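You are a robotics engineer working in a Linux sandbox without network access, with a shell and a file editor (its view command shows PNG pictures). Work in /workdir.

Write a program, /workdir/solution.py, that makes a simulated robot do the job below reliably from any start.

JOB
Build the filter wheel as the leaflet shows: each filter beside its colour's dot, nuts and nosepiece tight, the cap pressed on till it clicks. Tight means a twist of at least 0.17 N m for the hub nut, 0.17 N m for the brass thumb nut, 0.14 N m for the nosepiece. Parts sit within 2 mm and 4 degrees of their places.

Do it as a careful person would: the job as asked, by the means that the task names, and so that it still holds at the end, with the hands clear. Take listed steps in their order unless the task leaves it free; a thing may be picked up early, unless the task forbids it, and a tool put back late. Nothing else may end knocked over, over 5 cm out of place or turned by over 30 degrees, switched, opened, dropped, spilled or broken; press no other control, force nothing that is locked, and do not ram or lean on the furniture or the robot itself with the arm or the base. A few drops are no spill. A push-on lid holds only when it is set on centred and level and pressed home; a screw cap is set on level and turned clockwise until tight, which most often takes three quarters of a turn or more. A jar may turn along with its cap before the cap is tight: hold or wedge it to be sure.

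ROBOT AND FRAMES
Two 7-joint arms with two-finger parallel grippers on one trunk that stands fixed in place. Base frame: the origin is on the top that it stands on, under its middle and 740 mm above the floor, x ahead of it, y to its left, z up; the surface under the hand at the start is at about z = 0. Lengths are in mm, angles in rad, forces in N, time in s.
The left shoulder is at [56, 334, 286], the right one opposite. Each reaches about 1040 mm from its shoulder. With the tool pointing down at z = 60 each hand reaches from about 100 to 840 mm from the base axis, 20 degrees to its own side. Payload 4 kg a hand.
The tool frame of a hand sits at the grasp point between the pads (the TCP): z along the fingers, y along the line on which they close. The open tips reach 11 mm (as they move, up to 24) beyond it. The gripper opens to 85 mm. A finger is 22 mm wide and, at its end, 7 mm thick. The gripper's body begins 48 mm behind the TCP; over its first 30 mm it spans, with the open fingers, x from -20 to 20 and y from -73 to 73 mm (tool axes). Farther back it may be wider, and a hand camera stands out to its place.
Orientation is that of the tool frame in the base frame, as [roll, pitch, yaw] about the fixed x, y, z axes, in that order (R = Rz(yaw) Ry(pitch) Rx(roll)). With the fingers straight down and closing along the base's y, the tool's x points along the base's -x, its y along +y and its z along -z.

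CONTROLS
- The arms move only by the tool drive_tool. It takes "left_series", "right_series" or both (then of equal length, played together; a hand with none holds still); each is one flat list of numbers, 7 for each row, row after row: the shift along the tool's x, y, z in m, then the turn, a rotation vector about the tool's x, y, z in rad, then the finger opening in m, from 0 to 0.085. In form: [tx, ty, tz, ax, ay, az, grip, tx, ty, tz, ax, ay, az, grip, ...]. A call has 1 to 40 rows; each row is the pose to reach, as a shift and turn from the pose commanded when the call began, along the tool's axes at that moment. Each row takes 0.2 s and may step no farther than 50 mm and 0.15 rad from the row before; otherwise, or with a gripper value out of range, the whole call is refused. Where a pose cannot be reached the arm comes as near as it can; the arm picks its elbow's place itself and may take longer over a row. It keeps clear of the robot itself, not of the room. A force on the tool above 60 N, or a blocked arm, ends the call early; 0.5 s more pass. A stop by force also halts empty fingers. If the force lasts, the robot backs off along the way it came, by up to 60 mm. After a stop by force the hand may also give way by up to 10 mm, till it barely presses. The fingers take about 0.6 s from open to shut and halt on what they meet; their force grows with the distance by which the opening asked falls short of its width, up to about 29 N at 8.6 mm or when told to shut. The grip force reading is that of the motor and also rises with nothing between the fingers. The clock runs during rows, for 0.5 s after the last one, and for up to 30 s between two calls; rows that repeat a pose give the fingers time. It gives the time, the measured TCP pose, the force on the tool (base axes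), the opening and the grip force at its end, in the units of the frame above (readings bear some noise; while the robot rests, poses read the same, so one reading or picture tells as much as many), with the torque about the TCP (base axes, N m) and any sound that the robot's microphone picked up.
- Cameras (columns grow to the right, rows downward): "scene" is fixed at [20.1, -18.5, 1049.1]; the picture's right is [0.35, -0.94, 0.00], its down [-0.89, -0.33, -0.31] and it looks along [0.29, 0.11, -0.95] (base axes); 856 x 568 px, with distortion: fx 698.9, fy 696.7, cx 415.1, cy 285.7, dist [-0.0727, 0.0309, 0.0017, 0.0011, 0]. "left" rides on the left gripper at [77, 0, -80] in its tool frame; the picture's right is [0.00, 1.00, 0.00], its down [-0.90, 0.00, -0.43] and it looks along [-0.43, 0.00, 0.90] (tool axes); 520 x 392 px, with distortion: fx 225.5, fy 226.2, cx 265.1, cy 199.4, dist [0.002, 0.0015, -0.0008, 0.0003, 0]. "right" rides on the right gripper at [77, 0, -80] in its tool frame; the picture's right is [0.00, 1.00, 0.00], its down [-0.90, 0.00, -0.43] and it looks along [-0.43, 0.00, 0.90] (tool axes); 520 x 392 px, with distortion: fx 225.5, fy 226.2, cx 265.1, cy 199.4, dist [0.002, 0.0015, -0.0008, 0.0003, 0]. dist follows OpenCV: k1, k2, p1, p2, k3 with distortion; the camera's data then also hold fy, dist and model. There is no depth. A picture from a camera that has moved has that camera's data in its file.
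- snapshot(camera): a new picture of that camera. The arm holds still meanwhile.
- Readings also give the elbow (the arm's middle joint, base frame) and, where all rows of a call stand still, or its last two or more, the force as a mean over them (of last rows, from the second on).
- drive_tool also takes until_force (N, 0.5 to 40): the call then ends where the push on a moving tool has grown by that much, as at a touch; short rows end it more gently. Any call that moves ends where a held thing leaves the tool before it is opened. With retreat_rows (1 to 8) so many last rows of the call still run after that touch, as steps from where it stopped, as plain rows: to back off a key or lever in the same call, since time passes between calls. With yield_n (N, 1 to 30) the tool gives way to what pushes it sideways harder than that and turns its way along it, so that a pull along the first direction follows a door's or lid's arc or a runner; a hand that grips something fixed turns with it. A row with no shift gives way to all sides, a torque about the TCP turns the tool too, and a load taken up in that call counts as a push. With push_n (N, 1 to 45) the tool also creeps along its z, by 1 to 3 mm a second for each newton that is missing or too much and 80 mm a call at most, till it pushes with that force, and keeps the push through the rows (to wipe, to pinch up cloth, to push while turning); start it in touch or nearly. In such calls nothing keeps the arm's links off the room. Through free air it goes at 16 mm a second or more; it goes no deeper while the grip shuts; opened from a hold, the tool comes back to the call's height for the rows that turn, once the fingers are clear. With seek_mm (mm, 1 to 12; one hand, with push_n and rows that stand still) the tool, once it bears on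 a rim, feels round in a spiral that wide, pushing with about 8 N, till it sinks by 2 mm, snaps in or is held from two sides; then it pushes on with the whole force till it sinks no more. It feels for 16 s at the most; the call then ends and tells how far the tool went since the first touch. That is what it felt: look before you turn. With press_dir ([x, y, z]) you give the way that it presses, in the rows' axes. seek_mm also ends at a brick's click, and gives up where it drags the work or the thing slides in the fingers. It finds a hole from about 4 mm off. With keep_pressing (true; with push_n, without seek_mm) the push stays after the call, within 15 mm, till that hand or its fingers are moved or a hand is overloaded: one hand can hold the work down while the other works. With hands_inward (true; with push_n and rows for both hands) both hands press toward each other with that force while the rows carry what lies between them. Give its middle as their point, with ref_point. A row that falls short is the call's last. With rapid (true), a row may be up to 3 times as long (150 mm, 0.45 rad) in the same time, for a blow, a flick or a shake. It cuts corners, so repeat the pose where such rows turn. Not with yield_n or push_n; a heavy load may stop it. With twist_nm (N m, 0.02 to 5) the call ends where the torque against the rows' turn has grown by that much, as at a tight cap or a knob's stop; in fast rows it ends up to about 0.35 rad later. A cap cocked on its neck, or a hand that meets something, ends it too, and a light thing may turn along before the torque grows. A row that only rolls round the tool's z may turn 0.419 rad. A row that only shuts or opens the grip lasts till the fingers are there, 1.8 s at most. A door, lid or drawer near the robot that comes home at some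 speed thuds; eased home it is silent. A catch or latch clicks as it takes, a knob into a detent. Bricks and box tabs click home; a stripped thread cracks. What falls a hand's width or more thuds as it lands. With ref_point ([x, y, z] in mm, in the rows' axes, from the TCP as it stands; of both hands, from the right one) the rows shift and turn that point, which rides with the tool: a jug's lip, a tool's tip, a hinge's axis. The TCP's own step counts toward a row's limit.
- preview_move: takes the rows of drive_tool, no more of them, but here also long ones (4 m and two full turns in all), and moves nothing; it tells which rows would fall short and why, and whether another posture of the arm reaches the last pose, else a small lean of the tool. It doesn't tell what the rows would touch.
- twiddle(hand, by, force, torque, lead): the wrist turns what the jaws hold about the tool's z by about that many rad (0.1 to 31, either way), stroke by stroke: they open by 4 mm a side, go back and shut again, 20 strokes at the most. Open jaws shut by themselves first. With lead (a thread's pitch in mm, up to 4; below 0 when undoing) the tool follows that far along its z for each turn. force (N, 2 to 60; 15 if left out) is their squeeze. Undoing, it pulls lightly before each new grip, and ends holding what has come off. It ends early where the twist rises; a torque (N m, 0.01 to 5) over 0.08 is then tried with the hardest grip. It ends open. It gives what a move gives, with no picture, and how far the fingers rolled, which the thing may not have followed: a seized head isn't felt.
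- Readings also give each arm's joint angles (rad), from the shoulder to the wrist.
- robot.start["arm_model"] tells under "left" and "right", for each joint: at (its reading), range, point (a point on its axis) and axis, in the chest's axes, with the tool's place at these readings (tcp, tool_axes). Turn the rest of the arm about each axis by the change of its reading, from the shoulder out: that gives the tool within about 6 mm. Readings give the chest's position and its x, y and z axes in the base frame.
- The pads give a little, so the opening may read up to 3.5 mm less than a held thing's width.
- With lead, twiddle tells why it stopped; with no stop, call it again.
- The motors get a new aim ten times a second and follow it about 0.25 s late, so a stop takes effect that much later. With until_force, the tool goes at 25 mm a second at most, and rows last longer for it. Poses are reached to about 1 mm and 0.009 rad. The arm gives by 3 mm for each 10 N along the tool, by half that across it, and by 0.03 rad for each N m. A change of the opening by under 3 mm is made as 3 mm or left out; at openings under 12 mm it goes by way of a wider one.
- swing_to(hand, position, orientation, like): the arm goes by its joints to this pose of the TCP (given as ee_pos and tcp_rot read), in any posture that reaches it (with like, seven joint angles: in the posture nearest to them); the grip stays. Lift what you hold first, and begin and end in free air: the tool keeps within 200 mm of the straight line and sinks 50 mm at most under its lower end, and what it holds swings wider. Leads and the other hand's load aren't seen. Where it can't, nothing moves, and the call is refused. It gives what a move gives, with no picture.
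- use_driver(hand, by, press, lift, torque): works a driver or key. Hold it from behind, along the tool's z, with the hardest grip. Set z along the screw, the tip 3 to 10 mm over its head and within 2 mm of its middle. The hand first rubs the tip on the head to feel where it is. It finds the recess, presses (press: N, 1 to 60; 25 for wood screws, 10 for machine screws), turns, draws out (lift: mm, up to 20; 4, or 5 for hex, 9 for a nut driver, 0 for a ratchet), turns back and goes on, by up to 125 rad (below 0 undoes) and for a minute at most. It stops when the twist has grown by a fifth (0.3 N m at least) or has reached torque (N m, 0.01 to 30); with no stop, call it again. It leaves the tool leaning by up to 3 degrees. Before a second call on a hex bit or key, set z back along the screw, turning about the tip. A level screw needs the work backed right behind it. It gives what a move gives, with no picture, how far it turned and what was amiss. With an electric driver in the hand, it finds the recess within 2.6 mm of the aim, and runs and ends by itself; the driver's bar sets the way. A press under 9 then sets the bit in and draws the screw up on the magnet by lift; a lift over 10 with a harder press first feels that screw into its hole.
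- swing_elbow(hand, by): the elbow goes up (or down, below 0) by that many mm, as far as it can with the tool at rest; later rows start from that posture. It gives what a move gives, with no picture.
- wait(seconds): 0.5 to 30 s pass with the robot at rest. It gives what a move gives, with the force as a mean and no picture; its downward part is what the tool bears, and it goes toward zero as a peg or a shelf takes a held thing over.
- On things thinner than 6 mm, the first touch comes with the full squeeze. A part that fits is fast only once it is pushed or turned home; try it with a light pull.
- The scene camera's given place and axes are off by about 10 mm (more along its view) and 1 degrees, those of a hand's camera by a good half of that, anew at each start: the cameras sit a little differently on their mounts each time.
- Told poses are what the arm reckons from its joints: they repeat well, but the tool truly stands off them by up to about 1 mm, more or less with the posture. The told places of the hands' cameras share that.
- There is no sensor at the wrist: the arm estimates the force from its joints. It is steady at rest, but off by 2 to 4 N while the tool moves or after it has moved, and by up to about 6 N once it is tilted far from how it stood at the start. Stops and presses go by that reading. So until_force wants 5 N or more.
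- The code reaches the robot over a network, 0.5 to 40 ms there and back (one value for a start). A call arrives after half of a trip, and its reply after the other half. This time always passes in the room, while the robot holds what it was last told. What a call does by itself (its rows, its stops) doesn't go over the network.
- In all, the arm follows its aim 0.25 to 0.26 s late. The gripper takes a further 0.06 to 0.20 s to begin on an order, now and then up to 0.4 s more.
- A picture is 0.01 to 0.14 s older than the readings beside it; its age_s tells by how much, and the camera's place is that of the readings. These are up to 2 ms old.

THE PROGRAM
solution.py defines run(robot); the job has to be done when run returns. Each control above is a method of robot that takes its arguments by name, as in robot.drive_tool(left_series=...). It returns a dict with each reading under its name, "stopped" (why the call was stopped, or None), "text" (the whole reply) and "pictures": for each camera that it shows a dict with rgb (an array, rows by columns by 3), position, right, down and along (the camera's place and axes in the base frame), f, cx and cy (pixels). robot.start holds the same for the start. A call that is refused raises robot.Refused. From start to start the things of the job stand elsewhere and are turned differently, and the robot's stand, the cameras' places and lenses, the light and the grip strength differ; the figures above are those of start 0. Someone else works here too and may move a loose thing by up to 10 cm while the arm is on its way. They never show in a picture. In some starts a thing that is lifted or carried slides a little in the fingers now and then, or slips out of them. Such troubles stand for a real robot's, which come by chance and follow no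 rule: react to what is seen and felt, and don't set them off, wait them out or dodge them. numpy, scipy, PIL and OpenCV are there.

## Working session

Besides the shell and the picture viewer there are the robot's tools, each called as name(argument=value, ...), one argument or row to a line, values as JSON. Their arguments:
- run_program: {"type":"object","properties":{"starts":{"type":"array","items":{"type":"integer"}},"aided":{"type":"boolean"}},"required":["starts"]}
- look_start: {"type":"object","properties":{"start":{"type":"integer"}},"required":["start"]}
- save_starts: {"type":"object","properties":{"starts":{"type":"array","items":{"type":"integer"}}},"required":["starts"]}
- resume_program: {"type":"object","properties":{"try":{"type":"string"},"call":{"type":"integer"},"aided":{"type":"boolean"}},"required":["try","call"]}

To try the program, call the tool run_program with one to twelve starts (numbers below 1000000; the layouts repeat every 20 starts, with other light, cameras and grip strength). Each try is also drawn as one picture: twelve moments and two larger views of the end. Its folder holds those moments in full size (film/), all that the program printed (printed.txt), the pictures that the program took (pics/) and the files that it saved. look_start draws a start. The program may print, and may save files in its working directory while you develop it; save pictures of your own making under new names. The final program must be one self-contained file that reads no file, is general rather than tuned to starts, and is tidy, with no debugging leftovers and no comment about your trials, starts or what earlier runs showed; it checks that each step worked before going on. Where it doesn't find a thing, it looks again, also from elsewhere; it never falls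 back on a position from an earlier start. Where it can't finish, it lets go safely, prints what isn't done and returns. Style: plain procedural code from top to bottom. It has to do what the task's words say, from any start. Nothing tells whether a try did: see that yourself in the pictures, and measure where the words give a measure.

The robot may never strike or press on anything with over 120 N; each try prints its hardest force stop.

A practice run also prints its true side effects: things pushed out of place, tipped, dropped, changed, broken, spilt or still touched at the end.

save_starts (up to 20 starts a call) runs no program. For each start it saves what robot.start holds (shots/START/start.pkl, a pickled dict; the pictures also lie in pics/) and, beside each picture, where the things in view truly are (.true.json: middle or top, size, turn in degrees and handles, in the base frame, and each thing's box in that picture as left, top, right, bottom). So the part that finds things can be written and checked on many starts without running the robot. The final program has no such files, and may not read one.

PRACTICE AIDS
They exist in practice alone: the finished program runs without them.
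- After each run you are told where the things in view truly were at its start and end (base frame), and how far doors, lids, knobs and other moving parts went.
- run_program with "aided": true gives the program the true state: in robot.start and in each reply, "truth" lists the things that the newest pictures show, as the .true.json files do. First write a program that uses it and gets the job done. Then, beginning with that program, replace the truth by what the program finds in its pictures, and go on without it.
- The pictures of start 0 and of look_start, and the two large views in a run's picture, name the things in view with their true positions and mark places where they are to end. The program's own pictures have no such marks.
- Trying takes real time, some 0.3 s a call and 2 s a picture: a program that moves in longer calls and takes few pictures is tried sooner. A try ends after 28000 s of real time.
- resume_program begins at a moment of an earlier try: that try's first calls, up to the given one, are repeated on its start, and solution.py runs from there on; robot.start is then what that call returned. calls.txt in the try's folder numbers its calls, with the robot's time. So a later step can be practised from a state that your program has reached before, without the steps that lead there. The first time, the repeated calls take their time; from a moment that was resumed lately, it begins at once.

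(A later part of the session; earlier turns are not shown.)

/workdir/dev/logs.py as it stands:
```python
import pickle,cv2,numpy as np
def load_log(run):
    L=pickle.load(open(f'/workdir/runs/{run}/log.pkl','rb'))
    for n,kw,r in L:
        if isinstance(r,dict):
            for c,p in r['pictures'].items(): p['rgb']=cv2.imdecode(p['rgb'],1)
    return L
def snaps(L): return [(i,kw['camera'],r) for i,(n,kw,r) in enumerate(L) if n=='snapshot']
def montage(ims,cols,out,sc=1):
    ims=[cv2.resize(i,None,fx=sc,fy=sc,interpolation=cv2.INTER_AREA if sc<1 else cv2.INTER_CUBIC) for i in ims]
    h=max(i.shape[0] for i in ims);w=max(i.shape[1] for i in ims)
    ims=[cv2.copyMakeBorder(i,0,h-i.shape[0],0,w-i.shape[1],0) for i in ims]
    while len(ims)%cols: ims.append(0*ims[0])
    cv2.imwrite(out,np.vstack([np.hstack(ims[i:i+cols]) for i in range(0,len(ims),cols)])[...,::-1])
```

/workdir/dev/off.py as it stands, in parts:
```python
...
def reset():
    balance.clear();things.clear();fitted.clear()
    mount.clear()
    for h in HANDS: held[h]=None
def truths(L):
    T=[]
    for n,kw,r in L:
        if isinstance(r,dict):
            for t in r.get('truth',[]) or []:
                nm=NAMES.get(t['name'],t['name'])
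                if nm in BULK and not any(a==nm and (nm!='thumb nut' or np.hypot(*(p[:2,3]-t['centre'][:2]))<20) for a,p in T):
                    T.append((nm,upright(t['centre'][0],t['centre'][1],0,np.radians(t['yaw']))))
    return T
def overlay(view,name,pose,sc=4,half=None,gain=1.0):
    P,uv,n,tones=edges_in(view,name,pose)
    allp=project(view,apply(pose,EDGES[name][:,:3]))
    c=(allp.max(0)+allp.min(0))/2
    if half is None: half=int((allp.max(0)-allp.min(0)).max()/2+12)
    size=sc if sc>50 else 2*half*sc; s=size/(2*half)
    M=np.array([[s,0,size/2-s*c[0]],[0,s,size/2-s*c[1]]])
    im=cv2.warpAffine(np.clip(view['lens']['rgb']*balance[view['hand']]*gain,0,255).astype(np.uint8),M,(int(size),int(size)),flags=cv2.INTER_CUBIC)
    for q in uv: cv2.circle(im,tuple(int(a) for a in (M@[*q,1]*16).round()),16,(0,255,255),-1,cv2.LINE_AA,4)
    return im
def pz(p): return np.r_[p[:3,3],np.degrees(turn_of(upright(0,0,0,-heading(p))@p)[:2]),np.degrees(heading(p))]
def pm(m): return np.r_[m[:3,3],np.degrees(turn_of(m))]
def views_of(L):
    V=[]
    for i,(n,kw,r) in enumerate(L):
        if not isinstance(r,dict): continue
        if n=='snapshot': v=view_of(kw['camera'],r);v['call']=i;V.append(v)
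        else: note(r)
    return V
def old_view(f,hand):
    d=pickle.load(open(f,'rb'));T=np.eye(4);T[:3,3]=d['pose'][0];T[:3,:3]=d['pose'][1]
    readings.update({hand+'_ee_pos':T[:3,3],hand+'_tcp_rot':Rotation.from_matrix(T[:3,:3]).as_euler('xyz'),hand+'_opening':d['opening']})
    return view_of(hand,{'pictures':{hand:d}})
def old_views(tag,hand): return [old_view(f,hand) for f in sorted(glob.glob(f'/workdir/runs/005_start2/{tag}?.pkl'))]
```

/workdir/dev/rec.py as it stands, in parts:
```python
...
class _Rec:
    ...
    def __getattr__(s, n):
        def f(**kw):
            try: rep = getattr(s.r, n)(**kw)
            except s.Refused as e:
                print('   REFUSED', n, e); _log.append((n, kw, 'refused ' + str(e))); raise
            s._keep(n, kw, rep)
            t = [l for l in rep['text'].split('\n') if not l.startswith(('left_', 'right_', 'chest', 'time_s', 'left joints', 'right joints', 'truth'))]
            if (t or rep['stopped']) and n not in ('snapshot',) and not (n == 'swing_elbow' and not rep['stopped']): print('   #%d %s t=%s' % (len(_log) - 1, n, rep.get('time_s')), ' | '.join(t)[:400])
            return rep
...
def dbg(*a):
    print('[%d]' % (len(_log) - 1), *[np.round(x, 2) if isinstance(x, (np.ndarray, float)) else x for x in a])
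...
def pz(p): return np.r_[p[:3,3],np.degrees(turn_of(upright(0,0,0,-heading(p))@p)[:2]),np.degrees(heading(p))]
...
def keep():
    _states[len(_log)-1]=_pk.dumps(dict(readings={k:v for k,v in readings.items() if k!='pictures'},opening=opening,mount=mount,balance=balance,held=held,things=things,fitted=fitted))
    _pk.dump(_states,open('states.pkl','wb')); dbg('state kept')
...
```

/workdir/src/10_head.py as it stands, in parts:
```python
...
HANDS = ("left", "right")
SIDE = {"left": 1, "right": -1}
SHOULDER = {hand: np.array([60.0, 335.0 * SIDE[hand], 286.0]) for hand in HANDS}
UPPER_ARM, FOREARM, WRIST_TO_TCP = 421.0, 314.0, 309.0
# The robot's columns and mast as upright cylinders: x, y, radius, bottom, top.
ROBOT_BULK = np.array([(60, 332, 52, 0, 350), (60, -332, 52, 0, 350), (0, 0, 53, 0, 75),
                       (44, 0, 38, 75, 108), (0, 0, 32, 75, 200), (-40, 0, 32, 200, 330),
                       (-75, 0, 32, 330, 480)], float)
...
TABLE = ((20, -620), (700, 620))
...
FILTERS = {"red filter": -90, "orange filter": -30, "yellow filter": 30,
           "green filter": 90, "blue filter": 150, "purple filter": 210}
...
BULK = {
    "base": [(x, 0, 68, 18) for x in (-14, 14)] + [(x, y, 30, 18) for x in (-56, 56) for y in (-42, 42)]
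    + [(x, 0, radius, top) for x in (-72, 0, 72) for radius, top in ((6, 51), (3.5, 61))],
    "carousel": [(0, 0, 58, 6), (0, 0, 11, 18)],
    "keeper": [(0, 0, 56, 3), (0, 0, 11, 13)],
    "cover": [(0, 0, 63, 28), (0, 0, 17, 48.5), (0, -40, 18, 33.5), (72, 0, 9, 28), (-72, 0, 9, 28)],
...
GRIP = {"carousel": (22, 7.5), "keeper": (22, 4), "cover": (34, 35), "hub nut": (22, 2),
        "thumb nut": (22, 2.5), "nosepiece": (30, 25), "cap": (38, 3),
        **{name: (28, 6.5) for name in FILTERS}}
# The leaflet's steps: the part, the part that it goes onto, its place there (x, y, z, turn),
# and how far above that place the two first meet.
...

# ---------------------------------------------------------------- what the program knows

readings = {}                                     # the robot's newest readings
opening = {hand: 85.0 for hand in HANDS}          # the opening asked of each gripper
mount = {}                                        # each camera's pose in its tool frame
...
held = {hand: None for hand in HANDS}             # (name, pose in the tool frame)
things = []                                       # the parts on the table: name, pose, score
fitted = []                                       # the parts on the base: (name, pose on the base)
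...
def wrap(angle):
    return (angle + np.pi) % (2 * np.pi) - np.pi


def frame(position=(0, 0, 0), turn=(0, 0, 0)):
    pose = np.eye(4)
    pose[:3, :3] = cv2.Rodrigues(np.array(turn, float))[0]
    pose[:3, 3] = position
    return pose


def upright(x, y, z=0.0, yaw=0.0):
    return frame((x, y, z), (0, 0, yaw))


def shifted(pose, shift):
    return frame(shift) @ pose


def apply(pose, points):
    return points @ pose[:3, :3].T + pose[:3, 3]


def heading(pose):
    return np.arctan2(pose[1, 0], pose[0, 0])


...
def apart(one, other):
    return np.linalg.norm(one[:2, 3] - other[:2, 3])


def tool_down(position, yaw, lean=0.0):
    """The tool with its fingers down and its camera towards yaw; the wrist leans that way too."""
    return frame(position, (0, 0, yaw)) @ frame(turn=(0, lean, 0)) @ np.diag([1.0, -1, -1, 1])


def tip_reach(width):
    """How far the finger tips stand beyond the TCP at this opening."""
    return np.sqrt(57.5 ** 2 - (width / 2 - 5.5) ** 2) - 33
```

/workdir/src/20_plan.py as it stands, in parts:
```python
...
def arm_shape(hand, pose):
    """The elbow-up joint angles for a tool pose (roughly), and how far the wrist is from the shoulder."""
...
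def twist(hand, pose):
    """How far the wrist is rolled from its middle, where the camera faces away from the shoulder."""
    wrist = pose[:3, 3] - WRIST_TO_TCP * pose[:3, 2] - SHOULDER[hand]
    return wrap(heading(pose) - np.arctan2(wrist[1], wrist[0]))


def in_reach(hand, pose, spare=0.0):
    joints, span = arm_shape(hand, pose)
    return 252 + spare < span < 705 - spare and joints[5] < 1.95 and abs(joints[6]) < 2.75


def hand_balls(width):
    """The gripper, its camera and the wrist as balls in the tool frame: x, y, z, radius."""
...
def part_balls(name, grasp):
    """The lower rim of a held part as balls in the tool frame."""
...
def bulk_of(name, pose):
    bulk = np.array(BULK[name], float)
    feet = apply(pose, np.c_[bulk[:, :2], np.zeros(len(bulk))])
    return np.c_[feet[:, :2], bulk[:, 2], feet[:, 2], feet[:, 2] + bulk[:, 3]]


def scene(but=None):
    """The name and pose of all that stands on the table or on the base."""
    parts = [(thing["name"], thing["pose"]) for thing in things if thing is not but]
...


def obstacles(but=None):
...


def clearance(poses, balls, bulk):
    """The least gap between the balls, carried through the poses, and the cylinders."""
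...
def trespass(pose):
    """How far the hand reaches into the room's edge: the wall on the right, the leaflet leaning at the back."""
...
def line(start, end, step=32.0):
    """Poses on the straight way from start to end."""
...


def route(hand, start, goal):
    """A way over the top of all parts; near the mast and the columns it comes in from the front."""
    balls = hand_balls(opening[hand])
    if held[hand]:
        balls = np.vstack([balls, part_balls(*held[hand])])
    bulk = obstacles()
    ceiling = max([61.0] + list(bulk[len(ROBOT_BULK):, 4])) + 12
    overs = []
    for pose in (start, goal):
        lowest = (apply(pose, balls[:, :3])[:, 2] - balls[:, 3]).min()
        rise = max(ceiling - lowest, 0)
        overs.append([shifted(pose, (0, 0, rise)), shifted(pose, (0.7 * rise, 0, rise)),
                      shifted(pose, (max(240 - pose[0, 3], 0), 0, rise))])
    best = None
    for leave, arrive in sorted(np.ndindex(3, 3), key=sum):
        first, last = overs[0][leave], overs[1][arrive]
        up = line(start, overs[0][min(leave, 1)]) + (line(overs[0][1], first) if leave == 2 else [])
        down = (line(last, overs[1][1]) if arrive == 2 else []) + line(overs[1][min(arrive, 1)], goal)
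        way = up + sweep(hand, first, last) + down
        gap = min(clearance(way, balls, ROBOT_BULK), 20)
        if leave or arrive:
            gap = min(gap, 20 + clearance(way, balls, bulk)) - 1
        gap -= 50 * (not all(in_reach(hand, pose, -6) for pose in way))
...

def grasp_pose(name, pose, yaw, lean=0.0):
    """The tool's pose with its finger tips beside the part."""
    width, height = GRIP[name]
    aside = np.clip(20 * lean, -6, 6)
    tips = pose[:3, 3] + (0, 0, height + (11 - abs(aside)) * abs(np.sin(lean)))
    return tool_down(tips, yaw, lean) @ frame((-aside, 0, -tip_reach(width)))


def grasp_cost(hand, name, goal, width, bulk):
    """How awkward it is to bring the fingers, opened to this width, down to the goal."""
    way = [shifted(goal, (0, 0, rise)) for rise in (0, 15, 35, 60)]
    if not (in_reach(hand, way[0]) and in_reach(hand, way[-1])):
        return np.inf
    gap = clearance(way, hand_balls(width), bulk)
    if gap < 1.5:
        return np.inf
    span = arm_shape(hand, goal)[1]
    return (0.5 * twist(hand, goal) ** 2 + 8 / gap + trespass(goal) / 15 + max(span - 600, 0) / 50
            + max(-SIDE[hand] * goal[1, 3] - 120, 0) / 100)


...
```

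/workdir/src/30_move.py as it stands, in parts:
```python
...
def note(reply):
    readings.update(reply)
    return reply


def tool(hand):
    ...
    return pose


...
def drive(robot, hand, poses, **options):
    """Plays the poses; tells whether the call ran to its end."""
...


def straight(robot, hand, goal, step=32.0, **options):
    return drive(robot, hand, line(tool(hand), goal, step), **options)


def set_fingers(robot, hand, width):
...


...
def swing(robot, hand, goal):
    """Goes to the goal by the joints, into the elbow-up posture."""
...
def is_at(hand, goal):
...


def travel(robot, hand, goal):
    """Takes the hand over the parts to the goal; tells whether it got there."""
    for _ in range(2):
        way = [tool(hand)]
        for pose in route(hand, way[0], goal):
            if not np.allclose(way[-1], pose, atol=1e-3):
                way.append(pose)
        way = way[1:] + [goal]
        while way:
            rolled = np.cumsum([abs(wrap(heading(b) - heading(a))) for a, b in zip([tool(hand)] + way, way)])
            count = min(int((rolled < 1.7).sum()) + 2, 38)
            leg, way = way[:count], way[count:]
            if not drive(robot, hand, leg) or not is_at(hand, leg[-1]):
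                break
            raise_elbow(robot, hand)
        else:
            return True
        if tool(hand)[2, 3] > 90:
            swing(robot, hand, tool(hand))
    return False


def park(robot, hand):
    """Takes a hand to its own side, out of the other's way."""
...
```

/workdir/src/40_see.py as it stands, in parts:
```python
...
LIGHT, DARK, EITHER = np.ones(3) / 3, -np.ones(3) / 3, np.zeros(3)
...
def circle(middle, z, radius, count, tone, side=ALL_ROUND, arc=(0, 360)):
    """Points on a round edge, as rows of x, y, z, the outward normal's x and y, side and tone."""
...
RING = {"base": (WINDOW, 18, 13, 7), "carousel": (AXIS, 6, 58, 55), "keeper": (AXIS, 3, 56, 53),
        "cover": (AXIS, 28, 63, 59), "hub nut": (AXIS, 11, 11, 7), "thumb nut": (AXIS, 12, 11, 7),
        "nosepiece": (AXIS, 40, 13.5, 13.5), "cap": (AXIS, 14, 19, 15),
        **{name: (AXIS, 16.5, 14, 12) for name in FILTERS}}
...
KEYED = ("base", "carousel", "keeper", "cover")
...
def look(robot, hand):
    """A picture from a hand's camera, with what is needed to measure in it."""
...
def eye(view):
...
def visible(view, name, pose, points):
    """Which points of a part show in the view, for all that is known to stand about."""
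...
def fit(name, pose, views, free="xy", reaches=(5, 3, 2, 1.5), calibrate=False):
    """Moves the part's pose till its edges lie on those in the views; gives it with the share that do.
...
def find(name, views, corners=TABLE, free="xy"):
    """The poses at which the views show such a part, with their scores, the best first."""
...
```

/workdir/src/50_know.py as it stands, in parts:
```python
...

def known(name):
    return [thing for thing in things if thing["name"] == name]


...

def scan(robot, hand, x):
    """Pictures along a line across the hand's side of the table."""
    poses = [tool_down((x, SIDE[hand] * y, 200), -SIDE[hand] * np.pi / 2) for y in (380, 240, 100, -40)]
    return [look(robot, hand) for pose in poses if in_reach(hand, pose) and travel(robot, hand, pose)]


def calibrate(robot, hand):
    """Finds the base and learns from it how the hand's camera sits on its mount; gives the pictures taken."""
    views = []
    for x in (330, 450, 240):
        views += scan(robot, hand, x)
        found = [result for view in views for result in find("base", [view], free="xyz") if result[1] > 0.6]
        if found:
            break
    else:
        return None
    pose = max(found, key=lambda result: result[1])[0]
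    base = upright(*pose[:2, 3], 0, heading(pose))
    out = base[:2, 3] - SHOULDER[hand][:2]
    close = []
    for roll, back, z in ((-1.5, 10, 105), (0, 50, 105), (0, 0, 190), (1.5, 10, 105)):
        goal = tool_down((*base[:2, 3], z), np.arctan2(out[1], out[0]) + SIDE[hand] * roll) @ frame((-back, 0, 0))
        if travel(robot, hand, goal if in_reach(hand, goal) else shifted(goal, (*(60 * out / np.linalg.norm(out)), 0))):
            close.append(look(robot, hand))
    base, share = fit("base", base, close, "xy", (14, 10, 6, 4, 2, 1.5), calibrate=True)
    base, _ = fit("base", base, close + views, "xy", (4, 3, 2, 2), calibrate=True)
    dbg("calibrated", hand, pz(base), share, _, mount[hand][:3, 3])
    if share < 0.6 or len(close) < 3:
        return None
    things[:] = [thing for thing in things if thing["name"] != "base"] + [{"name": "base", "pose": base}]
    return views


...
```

```bash
cd /workdir && python3 - <<'E'
s=open('src/10_head.py').read()
old=s[s.index("# The leaflet's steps"):s.index("# ---------------------------------------------------------------- what the program knows")]
new='''# The leaflet's steps: the part, the part that it goes onto, and its place there (x, y, z, turn).
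STEPS = [("carousel", "base", (0, 0, 20, 0))]
STEPS += [(name, "carousel", (40 * np.cos(turn), 40 * np.sin(turn), 1, turn)) for name, turn in
          [(colour + " filter", np.radians(FILTERS[colour + " filter"]))
           for colour in ("red", "orange", "yellow", "purple", "blue", "green")]]
STEPS += [("keeper", "base", (0, 0, 38, 0)), ("hub nut", "base", (0, 0, 50.7, 0)), ("cover", "base", (0, 0, 18, 0)),
          ("thumb nut", "base", (72, 0, 46, 0)), ("thumb nut", "base", (-72, 0, 46, 0)),
          ("nosepiece", "cover", (0, -40, 29.3, 0)), ("cap", "nosepiece", (0, 0, 28.5, 0))]
# How far above its place a part first meets its mate, and where it rests before it is screwed or pressed home.
ENTRY = {"carousel": (31, 0), "keeper": (13, 0), "cover": (15, 0), "hub nut": (10.5, 5.5), "thumb nut": (12, 5.5),
         "nosepiece": (5, 2.5), "cap": (11.5, 1.5), **{name: (5, 0) for name in FILTERS}}
# The twist asked of the threaded parts, in N m: their due, and some more for the wrist's rough sense of it.
TWIST = {"hub nut": 0.25, "thumb nut": 0.25, "nosepiece": 0.25}
PITCH = 0.85

'''
s=s.replace(old,new)
s=s.replace("(60, 332, 52, 0, 350), (60, -332, 52, 0, 350)","(60, 332, 52, 0, 700), (60, -332, 52, 0, 700)")
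s=s.replace('"nosepiece": (30, 25)','"nosepiece": (31, 25)')
s=s.replace("things = []                                       # the parts on the table: name, pose, score","things = []                                       # the loose parts: name, pose, lost, failed grasps")
s=s.replace("opening = {hand","sounds = []                                       # what the microphone has picked up\nopening = {hand")
open('src/10_head.py','w').write(s)

s=open('src/20_plan.py').read()
old=s[s.index("def route(hand, start, goal):"):s.index("    best = None\n")]
new='''def loaded_balls(hand):
    balls = hand_balls(opening[hand])
    return np.vstack([balls, part_balls(*held[hand])]) if held[hand] else balls


def headroom(hand, pose):
    """How far the hand has to rise from this pose to pass, with its load, over all parts."""
    balls = loaded_balls(hand)
    ceiling = max([61.0] + list(obstacles()[len(ROBOT_BULK):, 4])) + 12
    return max(ceiling - (apply(pose, balls[:, :3])[:, 2] - balls[:, 3]).min(), 0)


def route(hand, start, goal):
    """A way over the top of all parts; near the mast and the columns it comes in from the front."""
    balls, bulk = loaded_balls(hand), obstacles()
    overs = []
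    for pose in (start, goal):
        rise = headroom(hand, pose)
        overs.append([shifted(pose, (0, 0, rise)), shifted(pose, (0.7 * rise, 0, rise)),
                      shifted(pose, (max(240 - pose[0, 3], 0), 0, rise))])
'''
s=s.replace(old,new)
s=s[:s.index("def grasp_cost(")]+'''def grasp_cost(hand, goal, width, bulk):
    """How awkward it is to bring the fingers, opened to this width, down to the goal."""
    way = [shifted(goal, (0, 0, rise)) for rise in (0, 15, 35, 70)]
    if not (in_reach(hand, way[0]) and in_reach(hand, way[-1])):
        return np.inf
    gap = clearance(way, hand_balls(width), bulk)
    if gap < 1.5:
        return np.inf
    return (0.5 * twist(hand, goal) ** 2 + 8 / gap + trespass(goal) / 15 + max(arm_shape(hand, goal)[1] - 600, 0) / 50
            + max(-SIDE[hand] * goal[1, 3] - 120, 0) / 100)


def best_grasp(hand, thing, goal, leans=(0,), keep_turn=False):
    """The cheapest way for a hand to take a thing to the goal.

    Gives its cost, the hand, the tool's lean, and the tool's yaw at the thing and at the goal.
    With keep_turn the thing has to arrive turned as the goal is.
    """
    name, start = thing["name"], thing["pose"]
    width, bulk = GRIP[name][0], obstacles(but=thing)
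    turns = np.radians(np.arange(0, 360, 15))
    takes, gives = heading(start) + turns, heading(goal) + turns
    penalty = sum(2 + 2 * np.cos(takes - yaw) for failed, yaw in thing["failed"] if failed == hand)
    best = (np.inf, hand, 0, 0, 0)
    for lean in np.radians(leans):
        taking = [grasp_cost(hand, grasp_pose(name, start, yaw, lean), width + WIDER, bulk) for yaw in takes]
        taking = np.array(taking) + penalty + 6 * abs(lean)
        if taking.min() < best[0]:
            giving = [grasp_cost(hand, grasp_pose(name, goal, yaw, lean), width + LOOSER, bulk) for yaw in gives]
            costs = np.add.outer(taking, giving)
            if keep_turn:
                costs[~np.eye(len(turns), dtype=bool)] = np.inf
            take, give = np.unravel_index(costs.argmin(), costs.shape)
            best = min(best, (costs[take, give], hand, lean, takes[take], gives[give]))
    return best


def free_spots(name, near, but=None):
    """Places on the table with room for the part and the fingers, the handiest first."""
    spots = np.array([(x, y) for x in range(170, 471, 20) for y in range(-400, 401, 20)], float)
    bulk = obstacles(but)
    radius = max(np.hypot(x, y) + radius for x, y, radius, _ in BULK[name])
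    room = (np.linalg.norm(spots[:, None] - bulk[:, :2], axis=2) - bulk[:, 2]).min(1) - radius
    room = np.minimum(room, 475 - radius - spots[:, 0] + np.maximum(np.abs(spots[:, 1]) - 330, 0))
    ranks = np.linalg.norm(spots - near[:2, 3], axis=1) - 5 * np.minimum(room, 45)
    return [upright(*spots[index]) for index in np.argsort(ranks) if room[index] > 12]


def plan(thing, seat):
    """How to take a thing to its seat: a grasp, and a free spot if it has to be set down and taken anew on the way."""
    keyed = thing["name"] in KEYED
    options = [(best_grasp(hand, thing, seat, keep_turn=keyed), None) for hand in HANDS]
    if min(grasp[0] for grasp, _ in options) > 12:
        for spot in free_spots(thing["name"], seat, but=thing)[:120:6]:
            onward = min(best_grasp(hand, {**thing, "pose": spot, "failed": []}, seat, keep_turn=keyed)[0] for hand in HANDS)
            if onward < 12 and apart(spot, thing["pose"]) > 30:
                cost, *grasp = min(best_grasp(hand, thing, spot, LEANS) for hand in HANDS)
                options.append(((cost + onward + 3, *grasp), spot))
                if sum(np.isfinite(grasp[0]) for grasp, _ in options[2:]) == 3:
                    break
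    return min(options, key=lambda option: option[0][0])
'''
s=s.replace('''
def grasp_pose(''','''
WIDER, LOOSER = 20, 7                      # how much the fingers open beyond a part's width to take it and to let go
LEANS = (0, 6, 12, 18, 24, 30, -10, -20)   # in degrees; leaning out, a hand reaches nearer to its own shoulder


def grasp_pose(''',1)
open('src/20_plan.py','w').write(s)

s=open('src/30_move.py').read()
s=s.replace('''    readings.update(reply)
''','''    readings.update(reply)
    sounds.extend(line for line in reply["text"].splitlines() if line.startswith("heard"))
''')
s=s.replace('''    return drive(robot, hand, line(tool(hand), goal, step), **options)
''','''    return drive(robot, hand, line(tool(hand), goal, step)[:39] + [goal], **options)


def rise(robot, hand, height, step=12.0, **options):
    return straight(robot, hand, shifted(tool(hand), (0, 0, height)), step, **options)
''')
s=s.replace('''        if tool(hand)[2, 3] > 90:
''','''        if held[hand] and not gripping(hand):
            return False
        if headroom(hand, tool(hand)) < 5:
''')
s=s.replace('''def travel(''','''def gripping(hand):
    return -4.5 < readings[hand + "_opening"] - GRIP[held[hand][0]][0] < 2


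def travel(''')
s+='''

def hover(robot, hand, goal):
    """Takes the hand high over the goal, and back so far that its camera looks straight down on it."""
    above = shifted(goal, (0, 0, max(headroom(hand, goal), 40)))
    for back in (60, 40, 20):
        pose = shifted(above, -back * above[:3, 0] * (1, 1, 0))
        if in_reach(hand, pose) and clearance([pose], loaded_balls(hand), ROBOT_BULK) > 10:
            return travel(robot, hand, pose)
    return travel(robot, hand, above)


def come_down(robot, hand, goal):
    """Moves level till the hand is over the goal, and then down to it."""
    above = shifted(goal, (0, 0, tool(hand)[2, 3] - goal[2, 3]))
    way = line(tool(hand), above, 25) + [above] + line(above, goal, 14)
    return drive(robot, hand, way + [goal]) and is_at(hand, goal)
'''
open('src/30_move.py','w').write(s)

s=open('src/50_know.py').read()
old=s[s.index("def known(name):"):s.index("def scan(")]
new='''def add_thing(name, pose):
    things.append({"name": name, "pose": pose, "lost": False, "failed": []})


def forget(thing):
    things[:] = [other for other in things if other is not thing]


def known(name):
    return [thing for thing in things if thing["name"] == name and not thing["lost"]]


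def pose_of(name):
    return next(pose for other, pose in scene() if other == name)


def missing():
    """The names of the parts that are neither on the base, nor in a hand, nor known on the table."""
    names = [thing["name"] for thing in things if not thing["lost"]] + [name for name, _ in fitted]
    names += [load[0] for load in held.values() if load]
    return [name for name in BULK if names.count(name) < (2 if name == "thumb nut" else 1)]


def overlaps(name, pose):
    own = bulk_of(name, pose)
    others = np.vstack([ROBOT_BULK] + [bulk_of(thing["name"], thing["pose"]) for thing in things if not thing["lost"]])
    gaps = np.linalg.norm(own[:, None, :2] - others[:, :2], axis=2) - own[:, None, 2] - others[:, 2]
    return gaps[:, others[:, 3] < 10].min() < -8


def discover(views, corners=TABLE):
    """Searches the views for the missing parts, the large ones first."""
    for name in sorted(missing(), key=lambda name: -BULK[name][0][2]):
        stale = [thing for thing in things if thing["name"] == name and thing["lost"]]
        for thing in stale:
            forget(thing)
        for pose, score in find(name, views, corners):
            if score > 0.6 and name in missing() and not overlaps(name, pose):
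                add_thing(name, pose)
                stale = sorted(stale, key=lambda thing: apart(thing["pose"], pose))[1:]
                dbg("found", name, pz(pose), score)
        things.extend(stale)


def refresh(view):
    """Checks that the loose parts in plain view still stand where they did, and searches for those that do not."""
    camera = eye(view)
    for thing in things:
        name, pose = thing["name"], thing["pose"]
        if name != "base" and not thing["lost"] and apart(pose, camera) < 0.9 * camera[2, 3]:
            rim = apply(pose, circle(RING[name][0], RING[name][1], RING[name][2] + 2, 24, EITHER)[:, :3])
            if visible(view, name, pose, rim).mean() > 0.8:
                now, share = fit(name, pose, [view], "xy", (7, 4, 2, 1.5))
                if share < 0.4:
                    thing["lost"] = True
                    dbg("lost", name, pz(pose), share)
                elif apart(now, pose) > 3:
                    thing["pose"] = now
    if missing():
        discover([view], (camera[:2, 3] - camera[2, 3] * 1.2, camera[:2, 3] + camera[2, 3] * 1.2))


'''
s=s.replace(old,new)
s=s[:s.index("    things[:] = [thing for thing in things if thing[\"name\"] != \"base\"]")]+'''    things.clear()
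    add_thing("base", base)
    return views


def look_round(robot, hand, place):
    """Searches the table round a place, from above."""
    out = place[:2, 3] - SHOULDER[hand][:2]
    span, bearing = np.linalg.norm(out), np.arctan2(out[1], out[0])
    views = []
    for roll in (0, 1.2, -1.2):
        middle = SHOULDER[hand][:2] + out / span * np.clip(span, 270, 620)
        goal = tool_down((max(middle[0], 170), np.clip(middle[1], -420, 520), 190), bearing + roll)
        if in_reach(hand, goal) and travel(robot, hand, goal):
            views.append(look(robot, hand))
            refresh(views[-1])
            if len(views) > 1:
                discover(views, (place[:2, 3] - 220, place[:2, 3] + 220))
        if not missing():
            break


def search(robot, name):
    """Looks for a part round where it was last seen, and then all over the table."""
    for thing in [thing for thing in things if thing["name"] == name and thing["lost"]]:
        hand = "left" if thing["pose"][1, 3] > 0 else "right"
        park(robot, OTHER[hand])
        look_round(robot, hand, thing["pose"])
    for x in (330, 450, 240):
        for hand in HANDS:
            if not known(name):
                park(robot, OTHER[hand])
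                views = scan(robot, hand, x)
                for view in views:
                    refresh(view)
                discover(views)
    return bool(known(name))
'''
open('src/50_know.py','w').write(s)
s=open('src/10_head.py').read()
s=s.replace('SIDE = {"left": 1, "right": -1}\n','OTHER = {"left": "right", "right": "left"}\nSIDE = {"left": 1, "right": -1}\n')
open('src/10_head.py','w').write(s)
E
cat > src/60_work.py <<'E'


# ---------------------------------------------------------------- taking and setting down

def settled_fit(name, pose, views):
    """Fits a part in views from two sides, which also tell a little of its height."""
    found, _ = fit(name, pose, views, "xyz", (5, 3, 2, 1.5))
    dbg("   z", name, pz(found)[:3], pose[2, 3])
    found[2, 3] = pose[2, 3] + np.clip(0.5 * (found[2, 3] - pose[2, 3]), -0.6, 0.6)
    return fit(name, found, views, "xy", (2, 1.5))


def pick(robot, hand, thing, yaw, lean):
    """Takes a thing; tells whether it is in the hand."""
    name = thing["name"]
    width, tips = GRIP[name]
    opening[hand] = width + WIDER
    thing["failed"].append((hand, yaw))
    if not hover(robot, hand, grasp_pose(name, thing["pose"], yaw, lean)):
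        return False
    views = [look(robot, hand)]
    pose, share = fit(name, thing["pose"], views, "xy", (8, 5, 3, 1.5))
    dbg(" look1", pz(pose), share)
    thing["lost"] = share < 0.45
    refresh(views[0])
    goal = grasp_pose(name, pose, yaw, lean)
    if thing["lost"] or clearance([shifted(goal, (0, 0, up)) for up in (0, 20)], loaded_balls(hand), obstacles(thing)) < 1:
        return False
    top = max(piece[3] for piece in BULK[name])
    if not come_down(robot, hand, shifted(goal, (0, 0, top - tips + 6))):
        return False
    views.append(look(robot, hand))
    if fit(name, pose, views[1:], "xy", (4, 2, 1.5))[1] < 0.3:
        thing["lost"] = True
        dbg(" lost at look2")
        return False
    thing["pose"], share = pose, share = settled_fit(name, pose, views)
    dbg(" look2", pz(pose), share)
    goal = grasp_pose(name, pose, yaw, lean)
    for _ in range(2):
        if straight(robot, hand, goal, 5, until_force=10):
            break
    if tool(hand)[2, 3] > goal[2, 3] + 2:
        return False
    grasp = np.linalg.inv(tool(hand)) @ pose
    grasp = frame((0, -grasp[1, 3], 0)) @ grasp
    set_fingers(robot, hand, 0)
    held[hand] = name, grasp
    if not gripping(hand):
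        held[hand] = None
        set_fingers(robot, hand, width + WIDER)
        return False
    forget(thing)
    view = look(robot, hand)
    seen, share = fit(name, view["tool"] @ grasp, [view], "xy", (3, 2, 1.5))
    sighting[hand] = np.linalg.inv(view["tool"]) @ seen
    dbg(" shut", name, readings[hand + "_opening"], readings[hand + "_gripper_force"], grasp[:3, 3], sighting[hand][:3, 3] - grasp[:3, 3], share)
    if name in KEYED:
        held[hand] = name, sighting[hand]
    rise(robot, hand, 15, 8)
    return True


def has_slid(view):
    """Whether the part in the hand has shifted since it was taken."""
    hand, name = view["hand"], view["held"][0]
    before = view["tool"] @ sighting[hand]
    now, share = fit(name, before, [view], "xy", (6, 3, 2, 1.5))
    dbg("   in hand", pz(np.linalg.inv(before) @ now), share, view["width"])
    return apart(before, now) > 0.8 or abs(wrap(heading(now) - heading(before))) > 0.012


def load(hand):
    return tool(hand) @ held[hand][1]


def carrying(hand, pose, yaw):
    """The tool's pose that has the held part stand at pose; a round part is turned to suit the tool's yaw."""
    goal = pose @ np.linalg.inv(held[hand][1])
    if yaw is None:
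        return goal
    return pose @ upright(0, 0, 0, yaw - heading(goal)) @ np.linalg.inv(held[hand][1])


def let_go(robot, hand):
    name = held[hand][0]
    held[hand] = None
    set_fingers(robot, hand, GRIP[name][0] + LOOSER)


def set_down(robot, hand, spot, yaw):
    """Stands the held part on a free spot of the table."""
    name, goal = held[hand][0], carrying(hand, spot, yaw)
    if travel(robot, hand, shifted(goal, (0, 0, 14))) or gripping(hand):
        for _ in range(3):
            rise(robot, hand, -load(hand)[2, 3] - 8, 2 + load(hand)[2, 3] / 30, until_force=8)
            if load(hand)[2, 3] < 5:
                break
    pose, dropped = load(hand), not gripping(hand)
    dbg(" set down", pz(pose), dropped)
    let_go(robot, hand)
    add_thing(name, upright(*pose[:2, 3], 0, heading(pose)))
    things[-1]["lost"] = dropped
    rise(robot, hand, 20)


def set_aside(robot, hand):
    """Stands the held part on the nearest free spot that the hand can reach."""
    name, bulk = held[hand][0], obstacles()
    for spot in free_spots(name, load(hand)) if gripping(hand) else []:
        out = spot[:2, 3] - SHOULDER[hand][:2]
        yaws = np.arctan2(out[1], out[0]) + np.radians(np.arange(-90, 91, 30))
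        cost, yaw = min((grasp_cost(hand, carrying(hand, spot, yaw), GRIP[name][0] + WIDER, bulk), yaw) for yaw in yaws)
        if cost < 4:
            return set_down(robot, hand, spot, yaw)
    return set_down(robot, hand, upright(*load(hand)[:2, 3]), heading(tool(hand)))


# ---------------------------------------------------------------- fitting

def seat_of(step):
    _, onto, place = step
    return pose_of(onto) @ upright(*place)


def update(name, pose):
    """Takes note of the measured pose of the base, or of a part on it."""
    if name == "base":
        known("base")[0]["pose"] = pose
    else:
        fitted[:] = [(other, np.linalg.inv(pose_of("base")) @ pose if other == name else place) for other, place in fitted]


def aim(robot, hand, step, yaw):
    """Brings the held part just over its seat, measured afresh; gives that seat, or None if something is amiss."""
    name, onto, _ = step
    yaw = None if name in KEYED else yaw
    if not hover(robot, hand, carrying(hand, seat_of(step), yaw)):
        return None
    views = [look(robot, hand)]
    if not gripping(hand) or has_slid(views[0]):
        return None
    for part in dict.fromkeys(("base", onto)):
        pose, share = fit(part, pose_of(part), views, "xy", (8, 5, 3, 1.5))
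        dbg(" ref1", part, pz(pose), share)
        if share < 0.4:
            return None
        update(part, pose)
    above = shifted(carrying(hand, seat_of(step), yaw), (0, 0, ENTRY[name][0] + 4))
    if not come_down(robot, hand, above):
        return None
    views.append(look(robot, hand))
    if not gripping(hand) or has_slid(views[1]):
        return None
    pose, share = settled_fit(onto, pose_of(onto), views)
    dbg(" ref2", onto, pz(pose), share)
    return pose @ upright(*step[2])


def line_up(robot, hand, seat, height):
    """Nudges the held part over the seat; the joints stick a little, so that takes a few goes."""
    for _ in range(4):
        miss = seat[:3, 3] + (0, 0, height) - load(hand)[:3, 3]
        if np.linalg.norm(miss[:2]) < 0.4 and abs(miss[2]) < 1:
            break
        drive(robot, hand, [shifted(tool(hand), miss * (0.8, 0.8, 1))] * 2)
    dbg("   lined up", _, pz(np.linalg.inv(seat) @ load(hand)))


def insert(robot, hand, seat):
    """Lowers the held part onto its mate, feeling for the way in if it meets a rim; tells whether it went in."""
    entry, rest = ENTRY[held[hand][0]]
    line_up(robot, hand, seat, entry + 2)
    for attempt in range(4):
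        height = load(hand)[2, 3] - seat[2, 3]
        if attempt < 2:
            rise(robot, hand, rest - height - 5, 1.5, until_force=8)
        else:
            drive(robot, hand, [tool(hand)] * 2, push_n=10, seek_mm=2 * attempt - 1)
        dbg(" down", attempt, pz(np.linalg.inv(seat) @ load(hand)), readings[hand + "_wrist_force"])
        if load(hand)[2, 3] - seat[2, 3] < rest + min(0.4 * (entry - rest), 2.5):
            return gripping(hand)
    return False


def screw_home(robot, hand, seat):
    """Turns the held part down its thread till the twist has twice in a row risen to what is asked."""
    name = held[hand][0]
    grasp, height = held[hand][1], load(hand)[2, 3] - seat[2, 3]
    held[hand], stops, turned = None, 0, 0
    for _ in range(12):
        reply = note(robot.twiddle(hand=hand, by=2 * np.pi, force=60, torque=TWIST[name], lead=PITCH if height > 0.5 else 0.1))
        opening[hand] = GRIP[name][0] + 10
        rolled = float(reply["fingers rolled"])
        turned += rolled
        stops = stops * (rolled < 1.5) + 1 if "twist" in str(reply["stopped"]) else 0
        height = max(height - PITCH * rolled / (2 * np.pi), 0)
        dbg(" twiddled", pz(np.linalg.inv(seat) @ tool(hand) @ grasp), height, stops)
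        if stops == 2 or turned > 2 * np.pi * (ENTRY[name][1] / PITCH + 3):
            break
        straight(robot, hand, grasp_pose(name, shifted(seat, (0, 0, height)), heading(tool(hand))))
    return stops == 2 or height == 0


def press_home(robot, hand, seat):
    """Presses on the cap with shut fingers till it clicks."""
    top = seat[:3, 3] + (0, 0, BULK["cap"][0][3] + ENTRY["cap"][1])
    above = tool_down(top + (0, 0, tip_reach(0) + 7), heading(tool(hand)))
    straight(robot, hand, above, 10)
    set_fingers(robot, hand, 0)
    rise(robot, hand, -14, 1.5, until_force=6)
    for force in (15, 25, 35, 45):
        if clicked():
            break
        drive(robot, hand, [tool(hand)] * 8, push_n=force)
        dbg(" pressed", force, tool(hand)[:3, 3] - top - (0, 0, tip_reach(0)), readings[hand + "_wrist_force"])
    rise(robot, hand, 25)
    return clicked()


def clicked():
    """Whether the cap has snapped on, and not popped off since."""
    news = [sound for sound in sounds if "snap" in sound or "click" in sound or "pop" in sound]
    return bool(news) and "pop" not in news[-1]


def inspect(robot, hand, name, seat):
    """Backs the empty hand off and measures where the part sits."""
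    above = grasp_pose(name, seat, heading(tool(hand)))
    straight(robot, hand, shifted(above, (0, 0, 35)), 12)
    views = [look(robot, hand)]
    hover(robot, hand, shifted(above, (0, 0, 20)))
    views.append(look(robot, hand))
    pose, share = fit(name, seat, views, "xyz", (6, 4, 2, 1.5))
    dbg(" placed", name, pz(np.linalg.inv(seat) @ pose), share)
    return pose, share


def do_step(robot, step):
    """Fits one part; tells whether it is on."""
    name = step[0]
    for _ in range(10):
        if not known(name) and not search(robot, name):
            return False
        choices = [(*plan(thing, seat_of(step)), thing) for thing in known(name)]
        (cost, hand, lean, take, give), spot, thing = min(choices, key=lambda choice: choice[0][0])
        dbg("=====", name, hand, cost, "lean", lean, "twist", twist(hand, grasp_pose(name, thing["pose"], take, lean)), "spot", None if spot is None else spot[:2, 3])
        if not np.isfinite(cost):
            return False
        park(robot, OTHER[hand])
        if not pick(robot, hand, thing, take, lean):
            continue
        if spot is not None:
            set_down(robot, hand, spot, give)
            continue
        seat = aim(robot, hand, step, give)
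        sounds.clear()
        if seat is None or not insert(robot, hand, seat):
            dbg(" AMISS")
            set_aside(robot, hand)
            continue
        if name in TWIST:
            home = screw_home(robot, hand, seat)
        else:
            let_go(robot, hand)
            home = name != "cap" or press_home(robot, hand, seat)
        pose, share = inspect(robot, hand, name, seat)
        fitted.append((name, np.linalg.inv(pose_of("base")) @ seat))
        return home
    return False


def run(robot):
    note(robot.start)
    views = []
    for hand in HANDS:
        swing(robot, hand, tool_down((330, 380 * SIDE[hand], 200), 0))
    for hand in HANDS:
        views += calibrate(robot, hand)
        park(robot, hand)
    discover(views)
    for step in STEPS:
        keep()
        if not do_step(robot, step):
            print("Not done:", step[0])
            break
    for hand in HANDS:
        park(robot, hand)
E
sed -i 's/^things = \[\]/sighting = {}                                     # where the camera saw each held part when it was taken\nthings = []/' src/10_head.py
sed -i 's/held=held,things=things/held=held,sighting=sighting,things=things/' dev/rec.py
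sed -i "s/if (t or rep\['stopped'\]) and n not in/t = [l.replace('the force on the tool changed by as much as was asked; the commanded pose now lies on the row\\\\'s line, as far along as the tool got', 'force') for l in t]\n            if (t or rep['stopped']) and n not in/" dev/rec.py
./mk.sh src/[1-6]*.py dev/rec.py; python3 - <<'E'
exec(open('/workdir/dev/logs.py').read())
L=load_log('012_start34')
for i in (62,64):
    r=L[i][2];print({k:v for k,v in r.items() if not k.startswith(('left','right','chest','text','truth'))})
L=load_log('013_start34');r=L[22][2];print({k:v for k,v in r.items() if not k.startswith(('left','right','chest','text','truth'))}, r['text'][-60:])
E
```

```text
ok 1226 lines
{'stopped': None, 'time_s': 870.1, 'fingers rolled': 6.283, 'strokes': 3, 'pictures': {}}
{'stopped': 'the twist at the wrist rose to the torque asked for', 'time_s': 885.1, 'fingers rolled': 0.489, 'strokes': 2, 'pictures': {}}
{'stopped': None, 'time_s': 1047.1, 'heard': 'snap', 'pictures': {}} 2], [0.0, 1.0, -0.0001], [-0.0002, 0.0001, 1.0]]
heard: snap
```

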